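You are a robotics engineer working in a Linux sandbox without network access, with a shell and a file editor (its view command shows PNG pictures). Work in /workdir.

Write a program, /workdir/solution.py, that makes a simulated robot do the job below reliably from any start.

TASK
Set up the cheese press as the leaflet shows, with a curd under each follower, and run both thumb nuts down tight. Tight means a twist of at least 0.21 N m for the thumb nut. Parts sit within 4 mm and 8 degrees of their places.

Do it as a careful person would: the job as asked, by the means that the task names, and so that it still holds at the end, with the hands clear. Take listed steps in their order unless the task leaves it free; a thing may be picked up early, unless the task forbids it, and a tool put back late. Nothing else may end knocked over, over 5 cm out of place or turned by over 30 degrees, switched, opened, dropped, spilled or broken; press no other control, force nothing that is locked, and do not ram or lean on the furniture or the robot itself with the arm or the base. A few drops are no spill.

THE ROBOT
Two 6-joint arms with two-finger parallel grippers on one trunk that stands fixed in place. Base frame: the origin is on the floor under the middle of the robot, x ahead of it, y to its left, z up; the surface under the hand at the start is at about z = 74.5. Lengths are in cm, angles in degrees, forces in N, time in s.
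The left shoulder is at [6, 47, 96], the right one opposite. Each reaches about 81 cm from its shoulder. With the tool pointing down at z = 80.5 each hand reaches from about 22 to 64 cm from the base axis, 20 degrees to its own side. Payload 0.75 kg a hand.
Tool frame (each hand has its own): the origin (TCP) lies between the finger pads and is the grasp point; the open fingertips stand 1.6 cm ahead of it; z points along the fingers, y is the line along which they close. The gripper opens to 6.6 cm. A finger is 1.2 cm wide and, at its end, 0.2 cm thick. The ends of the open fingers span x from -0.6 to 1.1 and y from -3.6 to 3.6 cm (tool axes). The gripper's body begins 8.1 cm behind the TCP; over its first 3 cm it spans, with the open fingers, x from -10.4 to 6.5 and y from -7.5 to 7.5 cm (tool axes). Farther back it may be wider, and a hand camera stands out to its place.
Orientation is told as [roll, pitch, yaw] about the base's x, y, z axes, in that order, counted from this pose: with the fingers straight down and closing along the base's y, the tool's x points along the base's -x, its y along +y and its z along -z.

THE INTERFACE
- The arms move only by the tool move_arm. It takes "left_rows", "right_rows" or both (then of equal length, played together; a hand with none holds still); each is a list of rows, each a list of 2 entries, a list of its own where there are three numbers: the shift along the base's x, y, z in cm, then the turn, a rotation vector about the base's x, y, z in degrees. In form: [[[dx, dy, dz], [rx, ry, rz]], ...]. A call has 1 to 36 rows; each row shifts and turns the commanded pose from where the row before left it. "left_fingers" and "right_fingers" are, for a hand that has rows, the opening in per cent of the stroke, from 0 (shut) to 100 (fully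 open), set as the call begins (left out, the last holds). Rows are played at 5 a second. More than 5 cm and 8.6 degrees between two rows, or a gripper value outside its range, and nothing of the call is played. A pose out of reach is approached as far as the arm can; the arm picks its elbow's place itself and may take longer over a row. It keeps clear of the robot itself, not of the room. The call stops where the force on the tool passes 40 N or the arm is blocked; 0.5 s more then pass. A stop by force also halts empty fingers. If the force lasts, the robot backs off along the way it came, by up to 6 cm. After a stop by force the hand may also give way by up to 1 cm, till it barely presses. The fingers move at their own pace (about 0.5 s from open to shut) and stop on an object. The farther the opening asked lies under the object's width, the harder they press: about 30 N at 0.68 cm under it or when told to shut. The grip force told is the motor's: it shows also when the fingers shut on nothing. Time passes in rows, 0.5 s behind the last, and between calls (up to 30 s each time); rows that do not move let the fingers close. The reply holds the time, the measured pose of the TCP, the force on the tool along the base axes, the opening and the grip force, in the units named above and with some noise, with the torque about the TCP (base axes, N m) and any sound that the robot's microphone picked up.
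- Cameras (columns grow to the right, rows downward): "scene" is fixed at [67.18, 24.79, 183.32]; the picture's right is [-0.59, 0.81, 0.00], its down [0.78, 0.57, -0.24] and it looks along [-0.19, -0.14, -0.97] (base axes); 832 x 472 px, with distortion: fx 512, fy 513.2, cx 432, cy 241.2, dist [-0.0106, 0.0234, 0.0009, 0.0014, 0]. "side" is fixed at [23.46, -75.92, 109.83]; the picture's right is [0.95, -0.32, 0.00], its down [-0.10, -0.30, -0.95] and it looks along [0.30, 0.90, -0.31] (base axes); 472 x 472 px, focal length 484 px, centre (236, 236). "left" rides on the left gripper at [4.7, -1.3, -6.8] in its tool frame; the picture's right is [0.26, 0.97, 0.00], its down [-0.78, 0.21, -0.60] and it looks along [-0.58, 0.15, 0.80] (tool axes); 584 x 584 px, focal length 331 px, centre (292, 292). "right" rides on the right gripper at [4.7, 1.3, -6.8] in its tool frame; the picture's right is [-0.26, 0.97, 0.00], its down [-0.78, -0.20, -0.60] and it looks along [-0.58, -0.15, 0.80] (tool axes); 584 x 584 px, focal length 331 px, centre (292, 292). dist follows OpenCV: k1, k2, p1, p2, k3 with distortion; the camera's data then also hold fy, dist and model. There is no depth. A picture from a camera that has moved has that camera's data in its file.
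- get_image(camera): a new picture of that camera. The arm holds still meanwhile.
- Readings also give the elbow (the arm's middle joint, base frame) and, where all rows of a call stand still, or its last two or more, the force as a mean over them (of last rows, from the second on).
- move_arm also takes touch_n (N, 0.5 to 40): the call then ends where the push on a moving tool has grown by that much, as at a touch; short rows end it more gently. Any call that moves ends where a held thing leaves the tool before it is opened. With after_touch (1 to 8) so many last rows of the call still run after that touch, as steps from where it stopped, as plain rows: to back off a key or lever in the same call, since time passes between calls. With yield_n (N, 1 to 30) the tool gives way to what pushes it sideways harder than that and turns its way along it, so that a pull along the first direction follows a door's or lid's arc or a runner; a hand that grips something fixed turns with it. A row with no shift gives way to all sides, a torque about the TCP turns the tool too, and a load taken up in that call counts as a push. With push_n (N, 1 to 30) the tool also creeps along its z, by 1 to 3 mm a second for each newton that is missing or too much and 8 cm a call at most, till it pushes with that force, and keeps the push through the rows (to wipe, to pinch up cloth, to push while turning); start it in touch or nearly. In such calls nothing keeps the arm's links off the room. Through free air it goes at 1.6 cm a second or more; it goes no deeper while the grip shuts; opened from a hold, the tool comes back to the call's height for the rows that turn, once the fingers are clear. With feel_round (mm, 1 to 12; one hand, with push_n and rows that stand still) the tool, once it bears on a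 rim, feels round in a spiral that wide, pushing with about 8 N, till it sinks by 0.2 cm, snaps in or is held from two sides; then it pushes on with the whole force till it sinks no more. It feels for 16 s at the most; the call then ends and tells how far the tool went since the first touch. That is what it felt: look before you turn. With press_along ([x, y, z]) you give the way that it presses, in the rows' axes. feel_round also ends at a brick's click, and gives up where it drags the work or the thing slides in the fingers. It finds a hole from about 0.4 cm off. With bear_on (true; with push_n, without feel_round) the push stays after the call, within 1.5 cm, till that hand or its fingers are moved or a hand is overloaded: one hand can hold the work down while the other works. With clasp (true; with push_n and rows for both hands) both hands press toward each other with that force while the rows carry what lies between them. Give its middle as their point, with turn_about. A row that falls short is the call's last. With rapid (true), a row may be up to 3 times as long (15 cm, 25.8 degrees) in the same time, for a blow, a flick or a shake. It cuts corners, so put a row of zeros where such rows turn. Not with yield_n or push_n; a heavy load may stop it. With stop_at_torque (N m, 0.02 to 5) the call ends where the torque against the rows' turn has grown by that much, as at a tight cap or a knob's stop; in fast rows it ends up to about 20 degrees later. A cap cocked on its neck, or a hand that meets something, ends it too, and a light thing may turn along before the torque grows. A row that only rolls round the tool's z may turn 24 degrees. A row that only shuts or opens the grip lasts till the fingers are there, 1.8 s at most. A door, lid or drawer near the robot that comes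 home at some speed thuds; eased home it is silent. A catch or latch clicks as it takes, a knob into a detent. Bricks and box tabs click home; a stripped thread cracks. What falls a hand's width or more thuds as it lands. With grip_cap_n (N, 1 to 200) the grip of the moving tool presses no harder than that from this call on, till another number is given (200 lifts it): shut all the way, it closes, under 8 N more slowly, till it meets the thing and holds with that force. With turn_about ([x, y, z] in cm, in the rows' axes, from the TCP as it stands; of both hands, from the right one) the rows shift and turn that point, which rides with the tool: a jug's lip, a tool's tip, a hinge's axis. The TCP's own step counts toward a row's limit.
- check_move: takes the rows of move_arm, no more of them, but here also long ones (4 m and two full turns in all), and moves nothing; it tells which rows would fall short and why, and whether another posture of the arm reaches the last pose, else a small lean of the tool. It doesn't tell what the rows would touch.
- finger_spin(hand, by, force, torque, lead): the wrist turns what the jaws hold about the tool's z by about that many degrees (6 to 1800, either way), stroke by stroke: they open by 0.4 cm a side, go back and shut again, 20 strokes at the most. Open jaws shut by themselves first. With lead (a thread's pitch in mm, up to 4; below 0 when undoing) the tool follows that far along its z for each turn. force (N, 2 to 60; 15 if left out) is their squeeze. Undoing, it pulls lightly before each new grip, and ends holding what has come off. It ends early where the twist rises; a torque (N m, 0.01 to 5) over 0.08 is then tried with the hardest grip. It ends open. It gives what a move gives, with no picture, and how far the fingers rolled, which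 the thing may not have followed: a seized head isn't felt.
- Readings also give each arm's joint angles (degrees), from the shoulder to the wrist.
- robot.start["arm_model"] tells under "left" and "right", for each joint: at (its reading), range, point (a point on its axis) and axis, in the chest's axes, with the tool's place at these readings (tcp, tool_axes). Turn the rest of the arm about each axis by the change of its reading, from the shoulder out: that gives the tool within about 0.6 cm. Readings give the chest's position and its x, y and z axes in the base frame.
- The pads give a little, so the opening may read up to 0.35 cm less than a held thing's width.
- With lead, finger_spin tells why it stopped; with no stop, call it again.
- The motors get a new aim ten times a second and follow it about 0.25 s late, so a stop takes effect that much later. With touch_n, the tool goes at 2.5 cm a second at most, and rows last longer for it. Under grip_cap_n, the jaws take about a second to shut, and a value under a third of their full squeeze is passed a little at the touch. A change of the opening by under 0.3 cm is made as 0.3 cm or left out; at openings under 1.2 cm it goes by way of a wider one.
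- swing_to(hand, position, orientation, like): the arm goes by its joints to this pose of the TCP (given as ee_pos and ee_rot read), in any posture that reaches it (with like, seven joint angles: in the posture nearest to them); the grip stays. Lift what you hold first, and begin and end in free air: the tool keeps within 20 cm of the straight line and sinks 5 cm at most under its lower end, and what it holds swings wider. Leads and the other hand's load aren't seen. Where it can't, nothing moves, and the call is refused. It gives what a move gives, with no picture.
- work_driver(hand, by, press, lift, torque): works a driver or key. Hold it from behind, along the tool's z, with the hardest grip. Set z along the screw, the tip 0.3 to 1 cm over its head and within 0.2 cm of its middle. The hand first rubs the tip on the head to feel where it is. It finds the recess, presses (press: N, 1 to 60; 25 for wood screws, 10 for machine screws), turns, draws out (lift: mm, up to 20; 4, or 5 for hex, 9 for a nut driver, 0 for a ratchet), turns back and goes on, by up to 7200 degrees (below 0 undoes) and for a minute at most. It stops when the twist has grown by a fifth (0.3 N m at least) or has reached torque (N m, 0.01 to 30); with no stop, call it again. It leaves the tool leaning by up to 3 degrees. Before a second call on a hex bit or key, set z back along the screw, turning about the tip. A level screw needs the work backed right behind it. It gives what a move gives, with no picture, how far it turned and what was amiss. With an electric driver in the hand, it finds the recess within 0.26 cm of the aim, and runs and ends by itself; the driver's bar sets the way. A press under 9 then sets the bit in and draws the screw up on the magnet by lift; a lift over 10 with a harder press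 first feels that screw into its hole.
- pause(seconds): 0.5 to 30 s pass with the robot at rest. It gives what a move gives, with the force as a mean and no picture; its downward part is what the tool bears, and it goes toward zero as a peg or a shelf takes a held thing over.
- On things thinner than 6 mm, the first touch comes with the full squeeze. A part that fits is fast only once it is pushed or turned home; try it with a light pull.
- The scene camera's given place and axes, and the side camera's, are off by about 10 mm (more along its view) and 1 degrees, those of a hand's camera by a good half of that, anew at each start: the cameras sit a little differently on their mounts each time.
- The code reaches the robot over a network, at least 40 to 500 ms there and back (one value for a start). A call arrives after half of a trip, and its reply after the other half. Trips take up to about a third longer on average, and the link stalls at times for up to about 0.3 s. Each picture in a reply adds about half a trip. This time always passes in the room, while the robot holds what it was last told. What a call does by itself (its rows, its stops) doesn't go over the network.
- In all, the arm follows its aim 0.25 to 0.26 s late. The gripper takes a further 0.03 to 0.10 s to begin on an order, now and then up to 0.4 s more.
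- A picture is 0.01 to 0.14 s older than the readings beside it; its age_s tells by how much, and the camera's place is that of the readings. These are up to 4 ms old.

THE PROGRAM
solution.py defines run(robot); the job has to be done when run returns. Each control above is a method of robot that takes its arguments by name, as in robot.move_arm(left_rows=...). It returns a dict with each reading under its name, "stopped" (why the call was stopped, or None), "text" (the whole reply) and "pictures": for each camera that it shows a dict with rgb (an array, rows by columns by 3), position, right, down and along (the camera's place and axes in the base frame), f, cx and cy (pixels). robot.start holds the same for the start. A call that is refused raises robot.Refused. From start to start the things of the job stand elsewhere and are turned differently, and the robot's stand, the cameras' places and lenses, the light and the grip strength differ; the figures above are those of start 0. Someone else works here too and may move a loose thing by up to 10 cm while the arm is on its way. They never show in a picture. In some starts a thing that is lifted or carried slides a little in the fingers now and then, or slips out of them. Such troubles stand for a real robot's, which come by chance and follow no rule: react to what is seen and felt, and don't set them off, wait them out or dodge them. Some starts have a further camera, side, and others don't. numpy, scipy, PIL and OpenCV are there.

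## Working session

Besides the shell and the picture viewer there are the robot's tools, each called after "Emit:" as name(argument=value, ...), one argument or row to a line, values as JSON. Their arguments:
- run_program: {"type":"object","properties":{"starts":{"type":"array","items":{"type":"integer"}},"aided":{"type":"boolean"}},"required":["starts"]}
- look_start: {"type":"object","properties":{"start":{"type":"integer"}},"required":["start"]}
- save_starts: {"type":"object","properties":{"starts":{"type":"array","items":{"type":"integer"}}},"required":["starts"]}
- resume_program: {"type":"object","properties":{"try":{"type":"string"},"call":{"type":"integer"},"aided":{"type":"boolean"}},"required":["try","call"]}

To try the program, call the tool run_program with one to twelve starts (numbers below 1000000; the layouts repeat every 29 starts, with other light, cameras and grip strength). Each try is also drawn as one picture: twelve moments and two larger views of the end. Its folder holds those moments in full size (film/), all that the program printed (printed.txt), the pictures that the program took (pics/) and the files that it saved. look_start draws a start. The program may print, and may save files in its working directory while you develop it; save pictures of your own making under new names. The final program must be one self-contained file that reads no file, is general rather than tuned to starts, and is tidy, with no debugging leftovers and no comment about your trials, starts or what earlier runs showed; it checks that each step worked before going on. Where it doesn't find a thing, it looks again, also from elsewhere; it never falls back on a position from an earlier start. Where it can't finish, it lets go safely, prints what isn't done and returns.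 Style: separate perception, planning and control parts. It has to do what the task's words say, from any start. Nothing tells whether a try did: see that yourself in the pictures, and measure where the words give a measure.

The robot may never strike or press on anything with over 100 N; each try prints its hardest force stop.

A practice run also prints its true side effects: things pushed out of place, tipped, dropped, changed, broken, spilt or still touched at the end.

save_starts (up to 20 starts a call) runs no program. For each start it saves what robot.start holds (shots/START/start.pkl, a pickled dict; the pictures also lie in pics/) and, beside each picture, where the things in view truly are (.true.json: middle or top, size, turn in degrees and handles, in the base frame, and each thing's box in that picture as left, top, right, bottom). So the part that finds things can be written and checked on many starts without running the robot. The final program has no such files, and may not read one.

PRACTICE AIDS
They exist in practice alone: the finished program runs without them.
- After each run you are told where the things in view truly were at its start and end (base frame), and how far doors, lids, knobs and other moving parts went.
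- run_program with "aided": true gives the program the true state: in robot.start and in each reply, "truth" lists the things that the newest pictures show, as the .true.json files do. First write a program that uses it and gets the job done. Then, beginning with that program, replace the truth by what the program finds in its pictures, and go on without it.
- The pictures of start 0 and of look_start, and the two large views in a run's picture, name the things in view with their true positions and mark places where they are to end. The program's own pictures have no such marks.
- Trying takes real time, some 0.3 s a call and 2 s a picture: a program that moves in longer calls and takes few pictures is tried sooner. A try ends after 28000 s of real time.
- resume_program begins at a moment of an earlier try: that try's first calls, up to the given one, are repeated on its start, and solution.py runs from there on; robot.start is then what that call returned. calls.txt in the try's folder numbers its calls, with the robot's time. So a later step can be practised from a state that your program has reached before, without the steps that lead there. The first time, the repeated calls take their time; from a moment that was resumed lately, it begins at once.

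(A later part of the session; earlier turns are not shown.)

```bash
cd /workdir; cat src/30_search.py
```

```text
def tone(rgb):
    """Colours as red over green, green over blue and brightness, all as logarithms."""
    return np.log(rgb.astype(np.float32) + 8) @ np.float32([[1, 0, 1 / 3], [-1, 1, 1 / 3], [0, -1, 1 / 3]])


def trust_map(view):
    """For each pixel, how well it shows the table: 0 behind the fingers and far away."""
    pixels = np.stack(np.meshgrid(*[(np.arange(73) + 0.5) * side / 73 for side in view.size]), -1).reshape(-1, 2)
    rays = unit(np.c_[(pixels - view.centre) / view.f, np.ones(len(pixels))]) @ view.camera.R.T
    trust = np.clip(2.5 * (-rays[:, 2] - 0.4), 0, 1) * ~view.behind_fingers(view.camera.p + 30 * rays)
    trust = cv2.erode(np.float32(trust).reshape(73, 73), np.ones((3, 3)))
    return cv2.resize(trust, view.rgb.shape[1::-1])


class Relief:
    """The edges and tones of many views, gathered in layers of cells over the table.

    Only what truly lies in a cell looks alike from all sides, so only that adds up there.
    """

    CELL, LAYER, LAYERS = 0.25, 0.5, 17
    CORNER, SIZE = vec(16, -68, TABLE_Z), (264, 544)

    def __init__(self, views):
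        sums = np.zeros((self.LAYERS, *self.SIZE[::-1], 6), np.float32)
        for view in views:
            image = np.dstack([cv2.GaussianBlur(view.rgb.astype(np.float32), (0, 0), 1.1), trust_map(view)])
            for k, layer in enumerate(sums):
                flat = view.flatten(image, self.CORNER + Z * k * self.LAYER, self.CELL, self.SIZE)
                trust = cv2.erode(flat[..., 3], np.ones((3, 3)))
                left, top, width, height = cv2.boundingRect(np.uint8(trust > 0))
                if width > 2 and height > 2:
                    window = np.s_[top:top + height, left:left + width]
                    layer[window] += self.evidence(flat[window][..., :3]) * trust[window][..., None]
        self.seen = sums[2, ..., 5].copy()
        self.tones = sums[..., 2:5] / (sums[..., 5:] + 1e-6)
        self.edges = np.array([[cv2.GaussianBlur(layer[..., i] / (layer[..., 5] + 0.7), (0, 0), 0.7) for i in (0, 1)] for layer in sums])

    @staticmethod
    def evidence(rgb):
        """For each cell: its edge as cosine and sine of twice its direction, its tone, and 1."""
        seamless = cv2.morphologyEx(rgb, cv2.MORPH_CLOSE, np.ones((3, 3)))
        dx, dy = (cv2.Sobel(seamless, -1, *order, scale=0.25) for order in ((1, 0), (0, 1)))
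        xx, yy, xy = (np.einsum("...c,...c->...", a, b) for a, b in ((dx, dx), (dy, dy), (dx, dy)))
        strength = xx + yy + 25.0 ** 2
        return np.dstack([(yy - xx) / strength, -2 * xy / strength, tone(rgb), np.ones_like(xx)])

    def table(self):
        """The outline of the table's top, as far as its tone is seen."""
        tones, seen = cv2.blur(self.tones[0], (7, 7)), self.seen > 0.7
        usual = np.median(tones[seen & (tones[..., 0] > np.median(tones[seen][:, 0]))], axis=0)
        alike = cv2.morphologyEx(np.uint8(seen & (norm((tones - usual) / (0.17, 0.22, 0.6)) < 1)), cv2.MORPH_OPEN, np.ones((9, 9)))
        _, patch_of, sizes, _ = cv2.connectedComponentsWithStats(alike)
        large = sizes[:, cv2.CC_STAT_AREA] > 0.25 * sizes[1:, cv2.CC_STAT_AREA].max()
        return ConvexHull(np.argwhere(large[patch_of] & (alike > 0))[:, ::-1] * self.CELL + self.CORNER[:2])

    def outline_scores(self, kind, pose):
        """For each cell, how well the edges agree with a part at pose, shifted there.

        Edges along it and across it must both agree, so that the table's seams cannot pass for a part.
        """
        eye = Z * (TABLE_Z + 200)
        points, tangents = kind.shape.edges(pose.local(eye))
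        points, tangents = pose(points), tangents @ pose.R.T
        keep = np.flatnonzero(~Thing(kind, pose).hides(eye, points) & (points[:, 2] < TABLE_Z + self.LAYER * (self.LAYERS - 1)))
        cells = np.rint((points - Z * TABLE_Z) / (self.CELL, self.CELL, self.LAYER)).astype(int)
        lengthwise = np.abs(tangents[keep] @ pose.R[:, 0]) > 0.7
        (width, height), scores = self.SIZE, np.zeros((2, *self.SIZE[::-1]), np.float32)
        for score, group in zip(scores, (keep[lengthwise], keep[~lengthwise])):
            group = group[::len(group) // 45 + 1]
            for (i, j, k), (x, y, _) in zip(cells[group], tangents[group].tolist()):
                edges = self.edges[max(k, 0), :, max(j, 0):height + min(j, 0), max(i, 0):width + min(i, 0)]
                score[max(-j, 0):height + min(-j, 0), max(-i, 0):width + min(-i, 0)] += (x * x - y * y) * edges[0] + 2 * x * y * edges[1]
            score /= len(group) + 1
        return 0.75 * scores.min(0) + 0.25 * scores.max(0)

    def darkness(self, kind, pose, layer):
        """For each cell, how much darker than its surroundings a part at pose would be there."""
        cells = np.int32(np.rint(pose(kind.shape.skin)[:, :2] / self.CELL))
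        half = np.abs(cells).max() + 7
        inside = cv2.fillConvexPoly(np.zeros((2 * half + 1,) * 2, np.float32), cv2.convexHull(cells + half), 1)
        round_it = cv2.dilate(inside, np.ones((13, 13))) - cv2.dilate(inside, np.ones((3, 3)))
        return cv2.filter2D(self.tones[layer, ..., 2], -1, round_it / round_it.sum() - inside / inside.sum())

    def proposals(self, kind, known):
        """Poses for a part of this kind at different places, away from the known things, the likeliest first."""
        taken = np.zeros(self.SIZE[::-1], np.uint8)
        for thing in known:
            if thing.kind is not BOARD or kind is BOARD:
                cells = (thing.pose(thing.shape.skin) - self.CORNER)[:, :2] / self.CELL
                cv2.fillConvexPoly(taken, cv2.convexHull(np.int32(cells)), 1)
        barred = cv2.dilate(taken, np.ones((7, 7))) + 0.15 * np.maximum(2 - self.seen, 0)
        best, which = np.full(taken.shape, -9, np.float32), np.zeros(taken.shape, int)
        poses, penalties = kind.resting_poses(), {}
        for k, pose in enumerate(poses):
            layer = int((pose(kind.core)[2] - TABLE_Z) / self.LAYER + 0.5)
            if layer not in penalties:
                misses = norm((cv2.blur(self.tones[layer], (5, 5)) - np.float32(kind.tone)) / np.float32(kind.spread))
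                penalties[layer] = 0.02 * np.minimum(misses, 5) ** 2 + barred
            scores = self.outline_scores(kind, pose) - penalties[layer] - 0.03 * (pose.tilt > 10)
            if kind in (BAR, SPRING, NUT):
                scores += 0.6 * np.minimum(self.darkness(kind, pose, layer), 0.5)
            which[scores > best] = k
            best = np.maximum(best, scores)
        while True:
            _, score, _, cell = cv2.minMaxLoc(best)
            if score < -0.1:
                return
            yield poses[which[cell[::-1]]].shifted(self.CORNER * (1, 1, 0) + self.CELL * vec(*cell, 0))
            cv2.circle(best, cell, 8, -9, -1)


GLIMPSED, SEEN, SURE = 0.2, 0.3, 0.45


def best_views(views, thing, count=6):
    """The views that show most of a thing from nearest."""
    points = thing.pose(thing.shape.skin[::len(thing.shape.skin) // 25 + 1])
    worth = [view.shows(points).mean() / norm(view.camera.p - thing.middle) for view in views]
    return [views[i] for i in np.argsort(worth)[::-1][:count] if worth[i] > 0.3 * max(worth)]


def polish(kind, pose, views, others, doubt=0.6, patience=10, guess=None):
    """Fits a part from a pose and from many round it, since edges that lie close can mislead a fit."""
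    def worth(entry):
        return entry[1] - (guess.surprise(entry[0]) if guess else 0)

    best = fit(kind, pose, views, others, doubt, guess)
    x, y, z = extent = np.ptp(kind.shape.skin, axis=0)
    turn, shift = np.minimum(16, 100 / vec(max(y, z), max(x, z), max(x, y))), np.where(extent >= extent.max(), 0.7, 0.35)
    dice, idle = np.random.default_rng(len(views)), 0
    while idle < (patience if best[1] > 0.62 else 2.5 * patience):
        change = dice.normal(0, [*shift, *turn]) * (dice.random(6) < 0.55) * (0.4 if guess else 1.2)
        start = best[0] @ Pose(change[:3]).turned(change[3:], kind.shape.middle)
        trial = fit(kind, start, views, others, 0.15 if guess else 0.5, guess)
        idle = 0 if worth(trial) > worth(best) + 0.02 else idle + 1
        best = max(best, trial, key=worth)
    return best


def straighten(kind, pose, support, views, others):
    """Stands a fitted part level, unless the views clearly tell of a tilt."""
    middle = kind.shape.middle
    if pose.tilt < 15:
        R = swing(pose.axis, Z) @ pose.R
        guess = Guess(Pose(pose(middle) - R @ middle, R), 0.5, (0.2, 0.2, 8), middle)
        straight = polish(kind, guess.pose, views, others, 0.4, 2, guess)
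        if straight[1] > support - 0.05:
            return straight[0], min(straight[1], support)
    return pose, support


def plausible(thing, known):
    """Whether a thing rests on the table or on another without cutting into any."""
    skin = thing.pose(thing.shape.skin)
    gaps = [skin[:, 2].min() - TABLE_Z]
    gaps += [min(other.distance(skin).min(), thing.distance(other.pose(other.shape.skin)).min()) for other in known]
    return -0.45 < min(gaps) < (1.2 if thing.kind is BAR else 0.7)


def other_ways(kind, pose):
    """Other poses in which a part may lie at the same place."""
    middle = pose(kind.shape.middle)
    if kind.period < OBLONG:
        return [Pose(middle - R @ kind.shape.middle, R) for R in kind.attitudes()]
    leans = np.minimum(22, 140 / np.ptp(kind.shape.skin, axis=0)[[1, 0, 2]])
    poses = [level_pose(pose.p, pose.yaw) @ Pose().turned(leans * (a, b, 0), kind.shape.middle)
             for a in (-1, 0, 1) for b in (-1, 0, 1)]
    return [pose.shifted(Z * (TABLE_Z + lift - pose(kind.shape.skin)[:, 2].min())) for pose in poses for lift in (0, 0.9)]


def identify(kind, pose, views, known):
    """The thing of this kind that fits the views best near a pose, however it is turned there."""
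    thing, loose = Thing(kind, pose), kind not in (BASE, BOARD, LEAFLET)
    views = best_views(views, thing)
    fits = [fit(kind, pose, views, known, 0.7)]
    if loose and fits[0][1] < SURE:
        fits += [fit(kind, way, views, known, 0.7) for way in other_ways(kind, pose)]
    pose, support = max(fits, key=lambda entry: entry[1])
    thing.pose, thing.support = polish(kind, pose, views, known, patience=8 if loose and support > 0.2 else 2)
    if loose and thing.support > SEEN:
        pose, thing.support = straighten(kind, kind.squared(thing.pose), thing.support, views, known)
        thing.pose = kind.squared(pose)
    return thing if thing.support > SEEN and len(views) > 1 and plausible(thing, known) else None


def search(kind, count, views, relief, known):
    """Up to count things of a kind that the views show apart from the known ones."""
    found = []
    for pose in itertools.islice(relief.proposals(kind, known), count + 7):
        sure = [thing for thing in found if thing.support > SURE]
        if len(sure) >= count:
            break
        if all(thing.distance(pose(kind.shape.middle)) > 1 for thing in sure):
            found += filter(None, [identify(kind, pose, views, known)])
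        found.sort(key=lambda thing: -thing.support)
        found = [a for k, a in enumerate(found) if all(norm(a.middle - b.middle) > a.shape.radius for b in found[:k])]
    return found[:count]


def fittings(boards, bar):
    """What is fixed on the boards: the rests on the one by the bar, pins on the other."""
    boards = sorted(boards, key=lambda board: norm(board.middle - bar.middle))
    return [Thing(kind, BOARD.nearest(board.pose, level_pose(0 * Z, -90))) for kind, board in zip((RESTS, PINS), boards)]


def refit(thing, guess, views, others, need):
    """Measures a known thing anew and tells whether it finds the support that it needs."""
    kind = thing.kind
    fits = [polish(kind, guess.pose, views, others, guess.doubt, 3, guess)]
    pose = kind.nearest(polish(kind, guess.pose, views, others, 0.7, 3)[0], guess.pose)
    fits.append(fit(kind, pose, views, others, 0.05, Guess(pose, 0.1, 1, guess.pivot)))
    pose, thing.support = max(fits, key=lambda entry: entry[1] - guess.surprise(entry[0]))
    if thing.support > need:
        thing.pose = pose
    return thing.support > need


def confirm(thing, views, things, need=SEEN):
    """Whether a thing is about where it was."""
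    others = [other for other in things if other is not thing]
    return refit(thing, Guess.resting(thing, 0.6), best_views(views, thing), others, need)


def find_base_again(base, views, relief, things):
    """Measures the base, wherever it is now, and returns where it was."""
    before = base.pose
    if not confirm(base, views, things):
        for found in search(BASE, 1, views, relief, []):
            base.pose = BASE.nearest(found.pose, before)
    return before


def review(scene, seats, views, relief):
    """Brings the parts in the scene and in the seats up to date with the views."""
    seated = [seat.part for seat in seats]
    for thing in [thing for thing in scene.things if thing.kind in KINDS[3:] and thing not in seated]:
        if not confirm(thing, views, scene.things, SURE):
            scene.things.remove(thing)
    for k, seat in reversed(list(enumerate(seats))[1:]):
        if seat.part and not any(later.covers(seat) for later in seats[k + 1:]):
            if not (confirm(seat.part, views, scene.things) and seat.holds(seat.part)):
                scene.things.remove(seat.part)
                seat.part = None
    for kind in scene.lacks():
        scene.things += search(kind, kind.count - len(scene.of(kind)), views, relief, scene.things)
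    for seat in [seat for seat in seats if not seat.part]:
        if not seat.host.part:
            break
        there = Thing(seat.kind, seat.pose)
        if seat.kind in scene.lacks() and confirm(there, views, scene.things, SURE):
            scene.things.append(there)
        seat.part = next(filter(seat.holds, scene.of(seat.kind)), None)
```

```bash
cd /workdir; cat src/40_planning.py src/45_base.py
```

```text
# ======================================================================================
# PLANNING: room, grasps, routes and places
# ======================================================================================

class Setback(Exception):
    """A step has not worked; it may work when it is tried again."""


class Scene:
    """The table and the things that stand on it."""

    def __init__(self, table, things):
        self.table, self.things = table, things

    def of(self, kind):
        return [thing for thing in self.things if thing.kind is kind]

    def without(self, *things):
        return Scene(self.table, [thing for thing in self.things if thing not in things])

    def lacks(self):
        """The kinds of part of which some have not been found."""
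        return [kind for kind in KINDS if kind is not LEAFLET and len(self.of(kind)) < kind.count]

    def inset(self, points):
        """How far points lie inside the table's edge."""
        return -(points[..., :2] @ self.table.equations[:, :2].T + self.table.equations[:, 2]).max(-1)

    def clearance(self, points, reach=3.0, floor=TABLE_Z):
        """How far points are from the table and from all things, up to reach."""
        flat = points.reshape(-1, 3)
        room, low, high = np.minimum(flat[:, 2] - floor, reach), flat.min(0), flat.max(0)
        for thing in self.things:
            skin = thing.pose(thing.shape.skin)
            first, last = skin.min(0) - reach, skin.max(0) + reach
            if np.all(first < high) and np.all(last > low):
                near = np.flatnonzero(flat[:, 2] < last[2])
                near = near[np.all((flat[near] > first) & (flat[near] < last), axis=1)]
                room[near] = np.minimum(room[near], thing.distance(flat[near]))
        return room.reshape(points.shape[:-1])

    def crowding(self, tools, opening):
        """A cost for how near the hand comes to anything at these poses; infinite if too near."""
        points, needs = Hand.points(opening)
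        share = (self.clearance(np.array([tool(points) for tool in tools])) / needs).min()
        return np.inf if share < 1 else 0.8 * max(0, 2.4 - share) ** 2


def strain(eye, tool):
    """A cost for how awkward a pose is for an arm; infinite out of reach."""
    q = eye.told_joints(tool)
    if not eye.kinematics.allows(q):
        return np.inf
    excess = vec(55 - q[2], abs(q[3]) - 40, 35 - q[4], q[4] - 105, abs(q[5]) - 110, 180 - tool.tilt)
    return float(np.sum((np.maximum(excess, 0) / (18, 70, 14, 12, 60, 28)) ** 2))


def cheapest(options, surcharge):
    """Of options (cost, value), the best once each value's surcharge has been added."""
    best = np.inf, None
    for cost, value in sorted(options, key=lambda option: option[0]):
        if cost >= best[0]:
            break
        best = min(best, (cost + surcharge(value), value), key=lambda option: option[0])
    return best


class Grip:
    """How the fingers take a kind of part.

    They close along its y at point, where it is width thick, with their tips depth beyond it and
    play to spare. The tool may be pitched about that line and, less safely, be rolled about the
    part's x or take hold one of slides along it. A soft part gives by give.
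    """

    def __init__(self, point, depth, width, play, force, pitch, roll=0, step=15, headings=(0,), across=Hand.PAD_X, slides=(0,), give=0.0):
        self.point, self.depth, self.width, self.force, self.give = vec(*point), depth, width, force, give
        self.opening, self.pad = min(width + play, Hand.OPEN), vec(across, 0, Hand.TIP - depth)
        choices = itertools.product(headings, range(-pitch, pitch + 1, step), range(-roll, roll + 1, 5), slides)
        self.grasps = sorted((Grasp(self, *four) for four in choices), key=lambda grasp: grasp.risk)


class Grasp:
    """One attitude of the tool on a part. Its holds are (cost, the tool's pose in the part's frame)."""

    def __init__(self, grip, heading, pitch, roll, slide):
        R = rotation(X * roll) @ rotation(Z * heading) @ Hand.DOWN @ rotation(Y * pitch)
        self.risk = (roll / 12) ** 2 + (slide / 3) ** 2
        self.hold = Pose(grip.point + X * slide - R @ grip.pad, R)
        overlap = grip.depth + min(0, 0.5 - grip.width / 2 * np.sin(np.radians(abs(roll))))
        self.holds = [(12 * (min(grip.depth, 0.6) - min(overlap - back, 0.6)) ** 2 + abs(back), self.hold.backed(back))
                      for back in np.arange(-0.6, 0.5, 0.15) if 0.05 < overlap - back < grip.depth + 0.01]


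GRIPS = {
    BASE: Grip((ROD_X, 0, 10.8), 0.9, 2.0, 1.8, 30, 75, headings=range(0, 360, 15)),
    PAN: Grip((0, 4.36, 0.95), 0.45, 0.2, 1.7, 30, 60, 30, 10, headings=(0, 180)),
    MOLD: Grip((0, 2.95, 5.1), 0.8, 0.3, 1.8, 20, 45, headings=(0, 180)),
    CURD: Grip((0, 0, 3.1), 0.6, 5.3, 1.3, 3, 60, step=10, give=0.6),
    FOLLOWER: Grip((0, 0, 3.2), 1.2, 2.6, 1.6, 30, 60),
    BAR: Grip((0, 0, 0.8), 0.55, 3.38, 1.2, 30, 50, 45, 10, slides=(0, -2, 2, -4, 4, -6, 6, -7.5, 7.5, -9, 9)),
    SPRING: Grip((0, 0, 1.7), 0.6, 1.9, 1.3, 20, 60),
    NUT: Grip((0, 0, 1.1), 0.7, 3.0, 1.4, 30, 60, headings=(7.5, 22.5, 37.5), across=0),
}
LOOK_BACK, HOVER, RELEASE = 7.0, 3.0, 0.8
NUT_TRAVEL, PITCH, TIGHT = 0.78, 0.125, 0.21


class Seat:
    """Where a part belongs: at an offset from the part in another seat, its host, or from the origin.

    The part meets the first edge entry above that place and is let go drop above it. The tool
    may lean by lean at most.
    """

    def __init__(self, kind, host, offset, entry, drop=0.0, lean=90):
        self.kind, self.host, self.offset, self.entry, self.drop, self.lean = kind, host, offset, entry, drop, lean
        self.part = None

    @property
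    def pose(self):
        """The part's level pose there, right under the mouth through which it goes in."""
        place = self.offset if self.host is None else self.host.part.pose @ self.offset
        return level_pose(place(Z * self.entry) - Z * self.entry, place.yaw)

    def holds(self, thing):
        """Whether a thing sits here; a nut may be anywhere on its thread."""
        pose = self.kind.nearest(thing.pose, self.pose)
        off = self.pose.local(pose(self.kind.shape.middle)) - self.kind.shape.middle
        turn = abs(wrap(pose.yaw - self.pose.yaw)) if self.kind.period == OBLONG else 0
        return norm(off[:2]) < 0.38 and -0.45 - NUT_TRAVEL * (self.kind is NUT) < off[2] < 0.45 and max(pose.tilt, turn) < 6

    def covers(self, earlier):
        """Whether there is a part here that lies over the part in an earlier seat."""
        return self.part and norm((self.pose.p - earlier.pose.p)[:2]) < max(self.kind.shape.radius, earlier.kind.shape.radius)

    def release(self, hold):
        """How high above its place the part is let go, so that the fingers stay off a bare top."""
        lowest = hold(Hand.points(GRIPS[self.kind].width + RELEASE)[0])[:, 2].min()
        return self.drop if self.host else max(0, 0.2 - lowest)


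def leaflet_seats(base):
    """The seats of the press in the leaflet's order, the base's own first."""
    def pair(kind, host, x, z, entry, **options):
        return [Seat(kind, host, Pose((end * x, 0, z)), entry, **options) for end in ENDS]

    stand = Seat(BASE, None, base.pose, 0)
    stand.part = base
    pan = Seat(PAN, stand, Pose(Z * DECK), 0.92)
    molds = pair(MOLD, stand, RING_X, DECK + PAN_FLOOR, 0.9)
    curd_top = MOLD_FLOOR + CURD.shape.height
    curds = [Seat(CURD, mold, Pose(Z * MOLD_FLOOR), MOLD.shape.height - MOLD_FLOOR, drop=3.4) for mold in molds]
    followers = [Seat(FOLLOWER, mold, Pose(Z * curd_top), MOLD.shape.height - curd_top) for mold in molds]
    knob_top = DECK + PAN_FLOOR + curd_top + FOLLOWER.shape.height
    bar, bar_top = Seat(BAR, stand, Pose(Z * knob_top), ROD_TOP - knob_top), knob_top + BAR.shape.height
    springs = pair(SPRING, stand, ROD_X, bar_top, ROD_TOP - bar_top)
    return [stand, pan, *molds, *curds, *followers, bar, *springs, *pair(NUT, stand, ROD_X, ROD_TOP - 0.45, 0.45, lean=6)]


class Take:
    """A way for the arm with this eye to take a thing: hold is the tool's pose in the frame thing.pose @ turn."""

    def __init__(self, cost, eye, thing, turn, hold, risk):
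        self.cost, self.eye, self.thing, self.turn, self.hold, self.risk = cost, eye, thing, turn, hold, risk

    @property
    def tool(self):
        return self.thing.pose @ self.turn @ self.hold


def find_takes(scene, eyes, thing, spread=8):
    """For each grasp the best way to take a thing, as far as it costs at most spread more than the best of all."""
    def surcharge(take):
        way = [take.tool.backed(back) for back in (0, 0.7, 1.5, 3, 5, LOOK_BACK)]
        lifted = way[0].shifted(2 * Z)
        if np.isinf(strain(take.eye, way[0]) + strain(take.eye, way[-1]) + strain(take.eye, lifted)):
            return np.inf
        return scene.without(thing).crowding(way + [lifted], grip.opening) + scene.crowding(way[-1:], Hand.OPEN)

    grip, turns, takes, limit = GRIPS[thing.kind], thing.kind.symmetries(), [], np.inf
    for grasp, eye in itertools.product(grip.grasps, [eye for eye in eyes if norm(thing.middle - eye.kinematics.shoulder) < 88]):
        if grasp.risk < limit:
            costs = [grasp.risk + strain(eye, thing.pose @ turn @ grasp.hold) for turn in turns]
            cost, take = cheapest([(a + b, Take(0, eye, thing, turn, hold, grasp.risk))
                                   for a, turn in zip(costs, turns) for b, hold in grasp.holds if a + b < limit], surcharge)
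            if take:
                take.cost, limit = cost, min(limit, cost + spread)
                takes.append(take)
    return [take for take in takes if take.cost < limit]


class Carry:
    """A plan: a take, a seat, and the symmetry turn in which the part goes into it."""

    def __init__(self, cost, take=None, seat=None, turn=None):
        self.cost, self.take, self.seat, self.turn = cost, take, seat, turn


def plan_direct(scene, takes, seat):
    """The easiest carry that brings a thing straight into a seat."""
    def surcharge(option):
        take, turn = option
        way = [(seat.pose @ turn @ take.hold).shifted(Z * up) for up in np.linspace(seat.release(take.hold), seat.entry + HOVER, 6)]
        away = [way[0].backed(back) for back in (2, 4, LOOK_BACK)]
        if np.isinf(strain(take.eye, way[0]) + strain(take.eye, way[-1]) + strain(take.eye, away[-1])):
            return np.inf
        short_stroke = max(0, take.eye.told_joints(way[0])[5] + 30) / 80 if seat.host and seat.kind is NUT else 0
        return short_stroke + scene.without(take.thing).crowding(way + away, GRIPS[seat.kind].width + RELEASE)

    at_entry, turns = seat.pose.shifted(Z * seat.entry), seat.kind.symmetries(flips=False)
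    cost, option = cheapest([(take.cost + (2 * take.risk if seat.host else 0) + 1.5 * strain(take.eye, at_entry @ turn @ take.hold), (take, turn))
                             for take in takes if 180 - take.hold.tilt <= seat.lean for turn in turns], surcharge)
    return Carry(cost, option[0], seat, option[1]) if option else Carry(cost)


def free_spots(scene, thing):
    """Level poses on the table or on a board where a thing would stand clear of all others."""
    places = np.array([(x, y, TABLE_Z) for x in range(24, 64, 2) for y in range(-50, 51, 2)], float)
    for board in scene.of(BOARD):
        places[board.distance(places + 0.5 * Z) < 0, 2] += BOARD.shape.height
    foot = thing.shape.skin[::len(thing.shape.skin) // 60 + 1] * (1, 1, 0)
    loose, boards = scene.without(thing, *scene.of(BOARD)), Scene(scene.table, scene.of(BOARD))
    for yaw in range(0, OBLONG, 30) if thing.kind.period == OBLONG else (0,):
        feet = places[:, None] + level_pose(0 * Z, yaw)(foot)
        wider = places[:, None] + level_pose(0 * Z, yaw)(foot + unit(foot) * 1.2)
        even = np.ptp(np.sign(boards.clearance(wider * (1, 1, 0) + Z * (TABLE_Z + 0.5))), axis=1) == 0
        room = np.minimum(loose.clearance(feet + 1.2 * Z, 6, -np.inf).min(1), scene.inset(feet).min(1))
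        for place, gap in zip(places[even & (room > 2.5)], room[even & (room > 2.5)]):
            yield level_pose(place, yaw), gap


def plan_relay(scene, eyes, takes, seat):
    """A carry to a free spot from which the thing can better be brought into its seat."""
    def distance(eye, place):
        return norm((place - eye.kinematics.shoulder)[:2])

    takes = sorted(takes, key=lambda take: take.cost)[:20]
    first, thing, options = takes[0].eye, takes[0].thing, []
    second = min(eyes, key=lambda eye: distance(eye, seat.pose.p) - 8 * (eye is first))
    for pose, gap in free_spots(scene, thing):
        near, far = distance(first, pose.p), distance(second, pose.p)
        across = abs(np.sin(np.radians(pose.yaw - azimuth(pose.p - first.kinematics.shoulder)))) * (thing.kind.period == OBLONG)
        cost = (max(0, near - 54) / 7) ** 2 + (max(0, far - 50) / (4 if seat.lean > 20 else 2.5)) ** 2 + (max(0, 42 - min(near, far)) / 6) ** 2
        options.append((cost + 0.3 * (6 - gap) + 0.5 * across + 0.02 * norm(pose.p - thing.middle), pose))
    best, tried = Carry(np.inf), []
    for _, pose in sorted(options, key=lambda option: option[0]):
        if len(tried) >= (4 if best.take else 15):
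            break
        if all(norm(pose.p - other.p) > 5 or abs(wrap(pose.yaw - other.yaw)) > 40 for other in tried):
            tried.append(pose)
            carry = plan_direct(scene, takes, Seat(seat.kind, None, pose, 0.5))
            if carry.cost < best.cost:
                there = Thing(thing.kind, pose)
                later = Scene(scene.table, scene.without(thing).things + [there])
                carry.cost += plan_direct(later, find_takes(later, eyes, there, 3), seat).cost
                best = min(best, carry, key=lambda plan: plan.cost)
    return best


def plan_carry(scene, eyes, choices, seat):
    """The next carry that brings a thing into a seat, or nearer to it. choices: for each thing its takes."""
    best = plan_direct(scene, [take for takes in choices for take in takes], seat)
    for takes in filter(None, choices):
        if best.cost > min(take.cost for take in takes) + 7:
            relay = plan_relay(scene, eyes, takes, seat)
            relay.cost += 5
            best = min(best, relay, key=lambda plan: plan.cost)
    if best.take is None:
        raise Setback(f"no arm can bring a {seat.kind.name} to its place")
    return best


def plan_set_down(scene, take):
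    """A carry of a held thing to a free spot near by: upright if that can be, else as it hangs."""
    thing, tried = take.thing, []
    spots = sorted(free_spots(scene, thing), key=lambda spot: norm(spot[0].p - thing.middle) - 2 * spot[1])
    for pose, _ in spots:
        if len(tried) < 30 and all(norm(pose.p - other.p) > 4 or pose.yaw != other.yaw for other in tried):
            tried.append(pose)
    for pose in tried:
        carry = plan_direct(scene, [take], Seat(thing.kind, None, pose, 0.5))
        if carry.cost < 10:
            return carry
    hanging = Pose(R=thing.pose.R)
    lowest = hanging(np.vstack([thing.shape.skin, take.hold(Hand.points(Hand.OPEN)[0])]))[:, 2].min()
    hanging.p = -hanging(thing.shape.middle) * (1, 1, 0) - lowest * Z
    for pose in tried:
        if np.isfinite(strain(take.eye, level_pose(pose.p) @ hanging @ take.hold)):
            return Carry(0, take, Seat(thing.kind, None, level_pose(pose.p), 0.5), hanging)
    raise Setback(f"there is no room to set the {thing.kind.name} down")


def screwed(pose, angle):
    """A nut's pose when it has been turned down its rod by an angle."""
    return pose.turned(-Z * angle).shifted(-Z * PITCH * angle / 360)


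def plan_turning(eyes, nut):
    """The take of a nut on its rod: along the rod, with the pads on two lobes each."""
    hold = Pose(1.2 * Z, rotation(Z * 22.5) @ Hand.DOWN)
    takes = [Take(0, eye, nut, turn, hold, 0) for eye in eyes for turn in NUT.symmetries()]
    for take in takes:
        take.cost = strain(take.eye, take.tool) + strain(take.eye, take.tool.backed(LOOK_BACK))
        take.cost += abs(take.eye.told_joints(take.tool)[5] + 90) / 200
    best = min(takes, key=lambda take: take.cost)
    if np.isinf(best.cost):
        raise Setback("no arm reaches the thumb nut")
    return best


def span(a, b):
    """How far the hand's farthest parts go between two tool poses, roughly."""
    return max(norm(a.p - b.p), norm(rotation_vector(a.R @ b.R.T)) / 2.2)


def plan_route(scene, eye, start, goal, opening, load=()):
    """Joint readings from start to goal between which the hand and its load pass everything.

    The room that is asked for grows with the distance from both ends, and so does the height.
    """
    points, needs = Hand.points(opening)
    points, needs = np.vstack([points, np.reshape(load, (-1, 3))]), np.r_[needs, np.full(len(load), 0.1)]

    def measure(tools):
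        world = np.array([tool(points) for tool in tools])
        return (scene.clearance(world) - needs).min(1), world[..., 2].min(1) - TABLE_Z

    def detours(q):
        tool = eye.tool(q)
        inward = unit((eye.kinematics.shoulder - tool.p) * (1, 1, 0))
        for up, back in ((4, 0), (8, 0), (13, 0), (18, 0), (23, 0), (2, 7), (7, 9), (15, 13)):
            joints = (eye.told_joints(tool.shifted(up * Z + (back + more) * inward)) for more in range(0, 14, 2))
            yield from itertools.islice(filter(eye.kinematics.allows, joints), 1)

    ends = [eye.tool(start), eye.tool(goal)]
    end_room, end_height = measure(ends)
    stations = [start, goal, *detours(start), *detours(goal)]
    tools = [eye.tool(q) for q in stations]

    @functools.cache
    def shortfall(a, b):
        count = int(span(tools[a], tools[b]) / 1.2) + 2
        way = [eye.tool(q) for q in np.linspace(stations[a], stations[b], count)]
        room, height = measure(way)
        gone = np.array([[tool.p - end.p for end in ends] for tool in way])
        return max((np.minimum((end_room - 0.2 + 0.15 * norm(gone)).min(1), 1.3) - room).max(),
                   0.3 * (np.minimum((end_height - 1.5 + 0.6 * norm(gone[..., :2])).min(1), 8) - height).max())

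    ways = [(0, *vias, 1) for count in (0, 1, 2) for vias in itertools.permutations(range(2, len(stations)), count)]
    options = [(sum(span(tools[a], tools[b]) + 3 for a, b in zip(way, way[1:])), way) for way in ways]
    _, way = cheapest(options, lambda way: 150 * max(0, *map(shortfall, way, way[1:])))
    if max(map(shortfall, way, way[1:])) > 0.8:
        raise Setback("there is no free way for the arm")
    return [stations[i] for i in way]


STATIONS = ((32, 20, 98, 0, 0, 0), (27, 0, 98, 0, -52, 0), (36, 0, 98, 0, 137, 0), (40, 16, 98, 5, -50, 0), (50, 18, 99, 10, -85, 0),
            (50, 22, 99, 28, 50, 10), (57, 27, 98, 10, -10, -15), (59, 40, 98, 8, 60, 0), (55, 54, 99, 3, 90, 10),
            (44, 54, 98, 0, 20, 18), (34, 44, 102, -8, 10, -15), (42, 36, 108, 15, 55, 0), (47, 34, 98, -12, -25, 0))


def survey_poses(kinematics, lap):
    """Tool poses from which an arm's camera sees its half of the table; each lap has others.

    The right arm is half a lap ahead of the left, so that the two stay apart.
    """
    side, dice = np.sign(kinematics.shoulder[1]), np.random.default_rng(lap)
    stations = np.array(STATIONS, float) + (lap > 0) * dice.uniform((-3, -3, 0, 0, -25, -6), (1, 3, 2, 8, 15, 6), (len(STATIONS), 6))
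    stations = np.roll(stations * (1, side, 1, 1, side, side), 0 if side > 0 else -7, axis=0)
    return [kinematics.facing(station[:3], *station[3:]) for station in stations]


def rest_pose(kinematics):
    """Where a hand waits, out of the other's way."""
    return kinematics.facing(vec(33, kinematics.shoulder[1], 101))


def base_awkwardness(eyes, poses):
    """For poses of the base, how badly the arms reach its rods and the places of its molds."""
    places = np.array([pose(np.outer((-ROD_X, ROD_X, -RING_X, RING_X, 0), X)) for pose in poses])
    reach = np.array([norm((places - eye.kinematics.shoulder)[..., :2]) for eye in eyes])
    nuts = reach[..., :2].min(0)
    cost = ((np.maximum(nuts - 49, 0) / 3) ** 2).sum(1) + 100 * (nuts.max(1) > 55.5)
    cost += ((np.maximum(reach[..., 2:] - 52, 0) / 5) ** 2).sum((0, 2))
    return cost + ((np.maximum(reach[..., :2] - 60, 0) / 8) ** 2).sum((0, 2))


def base_goals(scene, eyes, base):
    """Poses on the bare table at which the press can be worked on, the best first."""
    poses = [level_pose((x, y, base.pose.p[2]), base.pose.yaw + turn)
             for x in np.arange(27, 47, 1.0) for y in np.arange(-14, 15, 1.0) for turn in range(-90, 91, 10)]
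    cost = base_awkwardness(eyes, poses)
    cost += [0.01 * abs(wrap(pose.yaw - base.pose.yaw)) + 0.02 * norm(pose.p - base.pose.p) for pose in poses]
    order = np.argsort(cost)[:4000]
    rim = BASE.shape.solids[0].rim(0.1, 0.6, 1.0)[0]
    rims = np.array([poses[i](rim) for i in order])
    rest = scene.without(base)
    room = rest.clearance(rims, 5, -np.inf).min(1)
    parts = rest.without(*scene.of(BOARD)).clearance(rims + Z, 5, -np.inf).min(1)
    covers = [any(np.all(np.abs(poses[i].local(thing.middle))[:2] < (12, 7)) for thing in rest.things) for i in order]
    inset = scene.inset(rims).min(1)
    cost = cost[order] + 0.3 * (5 - parts) ** 2 + np.maximum(2.5 - np.minimum(room, inset), 0) ** 2
    cost[(room < 1.2) | (inset < 1.0) | covers] = np.inf
    return [poses[order[i]] for i in np.argsort(cost) if cost[i] < 100]


def base_way(start, goal, lift, count):
    """Poses of the base from start to goal, lift above them; it turns mostly on the second half."""
    shares = np.linspace(0, 1, count)
    shares = shares ** 2 * (3 - 2 * shares)
    return [Pose(start.toward(goal, share).p + Z * lift, start.toward(goal, share ** 1.5).R) for share in shares]


def plan_base_move(scene, eyes, base):
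    """A goal for the base, how high to lift it, and for each arm the tool's pose in the base's frame."""
    rest, grip, tried = scene.without(base), GRIPS[BASE], []
    for goal in base_goals(scene, eyes, base):
        if len(tried) >= 25:
            break
        if any(norm(goal.p - other.p) < 2.5 and abs(wrap(goal.yaw - other.yaw)) < 15 for other in tried):
            continue
        tried.append(goal)
        underside = box_points((-11.7, -6.5, 0), (11.7, 6.5, 0.1), 0.8)
        underside = np.vstack([underside, underside + 2.4 * Z])
        for lift in (2.5, 4, 5.5, 7, 8.5, 10):
            way = base_way(base.pose, goal, lift, 16)
            if rest.clearance(np.array([pose(underside) for pose in way])).min() > 1.4:
                break
        way = [base.pose, *way[::3], goal]
        plans = []
        for turns in itertools.permutations(BASE.symmetries()):
            cost, tools = two_hands(scene, eyes, base, way, [[turn @ grasp.hold for grasp in grip.grasps] for turn in turns])
            plans.append((cost, tools))
        cost, tools = min(plans, key=lambda plan: plan[0])
        if cost < 16 + len(tried):
            return goal, lift, tools
    raise Setback("the base cannot be brought within reach")


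def two_hands(scene, eyes, base, way, choices):
    """The cheapest pair of holds with which both arms can follow the base along a way."""
    def costs(eye, hold):
        for pose in (way[0], way[-1], *way[1:-1]):
            yield strain(eye, pose @ hold)
        for pose in (way[0], way[-1]):
            yield strain(eye, (pose @ hold).backed(LOOK_BACK))

    def worst(eye, hold):
        finite = list(itertools.takewhile(np.isfinite, costs(eye, hold)))
        return max(finite) if len(finite) == len(way) + 2 else np.inf

    def surcharge(pair):
        if min(Hand.SHAPE.distance(pair[0].local(pair[1].backed(back)(Hand.BODY))).min() for back in (-LOOK_BACK, 0, LOOK_BACK)) < 3:
            return np.inf
        ends = [(way[0] @ hold).backed(back) for hold in pair for back in (0, 2, 4, LOOK_BACK)]
        along = [pose @ hold for pose in way for hold in pair]
        return scene.crowding(ends, GRIPS[BASE].opening) + scene.without(base).crowding(along, GRIPS[BASE].opening)

    options = [sorted(((worst(eye, hold), hold) for hold in holds), key=lambda option: option[0])[:15] for eye, holds in zip(eyes, choices)]
    return cheapest([(a[0] + b[0], (a[1], b[1])) for a, b in itertools.product(*options)], surcharge)
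```

```bash
cd /workdir; cat src/50_control.py
```

```text
# ======================================================================================
# CONTROL: the arms, and the skills made of their moves
# ======================================================================================

class Arm:
    """One arm: what it reads, where it truly is, and the commands that its friction asks for."""

    STICTION = vec(0.2, 0.95, 0.5, 0.5, 0.3, 0.25)
    SHOULDER, ROLL_END = np.eye(6)[1], 160

    def __init__(self, hand, start):
        self.hand = hand
        self.kinematics = Kinematics((6, 47 if hand == "left" else -47, 96))
        self.load = self.hold = None
        self.read(start)
        self.command = self.kinematics.pose(self.told)
        self.eye = HandEye(self.kinematics, self.command.inverse() @ told_camera(start["pictures"][hand]))
        self.lead_up, self.lead_down = self.STICTION.copy(), -self.STICTION

    def read(self, reply):
        R = Rotation.from_euler("xyz", reply[self.hand + "_ee_rot"], degrees=True).as_matrix()
        self.opening = reply[self.hand + "_width"]
        self.stand_at(self.kinematics.joints(Pose(reply[self.hand + "_ee_pos"], R @ Hand.DOWN)))

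    def stand_at(self, told):
        self.told = told
        if self.load:
            self.load.pose = self.tool @ self.hold.inverse()

    @property
    def tool(self):
        return self.eye.tool(self.told)

    def commands(self, path):
        """Commands for a path of joint readings, in which each joint that moves is led by its friction.

        Returns the poses, the joint angles of the last one, and a pose in which the arm then rests.
        """
        lead = np.clip(self.kinematics.joints(self.command) - self.told, *self.resting_leads())
        poses = []
        for before, q in zip([self.told] + path, path):
            lead = np.where(q - before > 0.01, self.lead_up, np.where(q - before < -0.01, self.lead_down, lead))
            poses.append(self.kinematics.pose(q + lead))
        return poses, q + lead, self.kinematics.pose(q + np.clip(lead, *self.resting_leads()))

    def resting_leads(self):
        """The leads between which the joints stay where they are."""
        middle, half = (self.lead_up + self.lead_down) / 2, np.abs(self.lead_up - self.lead_down) / 2
        return middle - 0.25 * half, middle + 0.25 * half

    def rows(self, poses):
        rows = []
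        for pose in poses:
            shift, turn = pose.p - self.command.p, rotation_vector(pose.R @ self.command.R.T)
            parts = int(max(norm(shift) / 4.9, norm(turn) / 8.4)) + 1
            rows += [[(shift / parts).tolist(), (turn / parts).tolist()]] * parts
            self.command = pose
        return rows

    def learn_friction(self, before, way, aim):
        """Takes the lag that a free move has left behind its aim as the lead of the next."""
        lag = aim - self.told
        moved = (self.told - before) * np.sign(way) > 0.1
        up, down = way > 0.01, way < -0.01
        change = np.where(moved & up, lag - self.lead_up, 0) + np.where(moved & down, lag - self.lead_down, 0)
        self.lead_up += change * np.where(up, 0.7, 0.5)
        self.lead_down += change * np.where(down, 0.7, 0.5)
        self.lead_up = np.where(~moved & (way > 0.08), np.maximum(self.lead_up, lag - 0.02), self.lead_up)
        self.lead_down = np.where(~moved & (way < -0.08), np.minimum(self.lead_down, lag + 0.02), self.lead_down)

    def line(self, goal, step=2.5):
        """Joint readings along a straight way that starts and ends gently."""
        return [self.eye.told_joints(self.tool.toward(goal, share)) for share in eased(span(self.tool, goal) / step)]

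    def through(self, stations, step):
        """Joint readings along a route, slowing down at each of its stations."""
        return [a + share * (b - a) for a, b in zip(stations, stations[1:])
                for share in eased(max(span(self.eye.tool(a), self.eye.tool(b)), np.abs(b - a).max() / 2.2) / step)]

    def miss(self, q, goal, points):
        """How far points of the tool and its attitude are off at q. Up and down count less."""
        tool = self.eye.tool(q)
        sinking = unit(self.eye.tool(q + self.SHOULDER)(points) - tool(points))
        off = tool(points) - goal(points)
        off -= 0.7 * sinking * np.sum(off * sinking, axis=1, keepdims=True)
        return np.r_[off.ravel() / len(points) ** 0.5, 0.025 * rotation_vector(tool.R @ goal.R.T)]

    def nudge(self, goal, points):
        """The step toward a near goal that promises most, given that each joint that moves lands a little off."""
        now = self.miss(self.told, goal, points)
        slopes = np.array([(self.miss(self.told + 0.1 * e, goal, points) - now) / 0.1 for e in np.eye(6)]).T
        options = []
        for chosen in itertools.product((0, 1), repeat=6):
            J = slopes * chosen
            step = -np.linalg.solve(J.T @ J + 1e-4 * np.eye(6), J.T @ now)
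            options.append((np.sum((now + J @ step) ** 2) + np.sum((0.11 * J) ** 2) + 2e-4 * sum(chosen), step))
        return min(options, key=lambda option: option[0])[1]


def eased(length):
    """Shares of a way, length steps long at full speed, that starts and ends gently."""
    shares = np.linspace(0, 1, int(1.25 * length) + 3)[1:]
    return 0.5 * shares + 0.5 * shares ** 2 * (3 - 2 * shares)


class Rig:
    """Both arms and the calls to the robot."""

    STILL = [[0, 0, 0], [0, 0, 0]]

    def __init__(self, robot):
        self.robot, self.reply = robot, robot.start
        self.arms = [Arm(hand, robot.start) for hand in HANDS]
        self.eyes = [arm.eye for arm in self.arms]

    def call(self, name, **arguments):
        self.reply = getattr(self.robot, name)(**arguments)
        for arm in self.arms:
            arm.read(self.reply)
        return self.reply

    def play(self, paths, free=True, **options):
        """Moves arms along paths of joint readings; free says that they end touching nothing."""
        before, aims, rows = {arm: arm.told for arm in paths}, {}, {}
        for arm, path in paths.items():
            poses, aims[arm], resting = arm.commands(path)
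            rows[arm] = arm.rows(poses + poses[-1:] * 2 + [resting])
        length = max(len(own) for own in rows.values())
        for first in range(0, length, 36):
            part = {arm.hand + "_rows": (own + [self.STILL] * (length - len(own)))[first:first + 36] for arm, own in rows.items()}
            stopped = self.call("move_arm", **part, **options)["stopped"]
            if stopped:
                self.anchor(*paths)
                raise Setback(f"a move was {stopped}")
        for arm, path in paths.items() if free else ():
            if np.abs(path[-1] - arm.told).max() > 6:
                self.anchor(arm)
                raise Setback(f"the {arm.hand} arm has not got where it was sent")
            last_leg = path[-1] - ([before[arm]] + path)[max(0, len(path) - 4)]
            arm.learn_friction(before[arm], np.where(last_leg * (path[-1] - before[arm]) > 0, last_leg, 0), aims[arm])

    def anchor(self, *arms):
        """Names the commanded pose outright, as rows only tell its changes and a stop loses track of it."""
        for arm in arms:
            arm.command = arm.kinematics.pose(arm.told + np.mean(arm.resting_leads(), axis=0))
            angles = Rotation.from_matrix(arm.command.R @ Hand.DOWN).as_euler("xyz", degrees=True)
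            try:
                self.call("swing_to", hand=arm.hand, position=arm.command.p.tolist(), orientation=angles.tolist(),
                          like=self.reply[arm.hand + "_joint angles"])
            except self.robot.Refused:
                arm.command = arm.kinematics.pose(arm.told)

    def roll(self, arm, by, opening, force=200, **options):
        """Sets the fingers, then turns the hand about its axis. Returns the twist against the turn."""
        count, axis = int(abs(by) / 23.5) + 1, arm.command.axis
        rows = [self.STILL] + [[[0, 0, 0], (axis * by / count).tolist()]] * count
        arm.command = arm.command.turned(axis * by)
        self.call("move_arm", **{arm.hand + "_rows": rows, arm.hand + "_fingers": 100 * opening / Hand.OPEN}, grip_cap_n=force, **options)
        return -np.sign(by) * (axis @ self.reply[arm.hand + "_moment"])

    def move(self, arm, goal, step=2.0, **options):
        self.play({arm: arm.line(goal, step)}, **options)

    def settle(self, arm, goal, points, tolerance):
        """Nudges an arm until points of its tool are where they would be at the goal."""
        for _ in range(6):
            step = arm.nudge(goal, points)
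            if norm(arm.miss(arm.told, goal, points)[:-3]) < tolerance or not step.any():
                break
            self.play({arm: [arm.told + step]})

    def fingers(self, arms, opening, force=200):
        """Sets the opening of the hands; 0 shuts them with that force."""
        arguments = {arm.hand + "_rows": [self.STILL] for arm in arms}
        arguments.update({arm.hand + "_fingers": float(min(100 * opening / Hand.OPEN, 100)) for arm in arms})
        self.call("move_arm", **arguments, grip_cap_n=force)

    def look(self, arm):
        view = View(self.robot.get_image(camera=arm.hand)["pictures"][arm.hand], arm.eye, arm.opening)
        arm.stand_at(view.joints)
        return view
```

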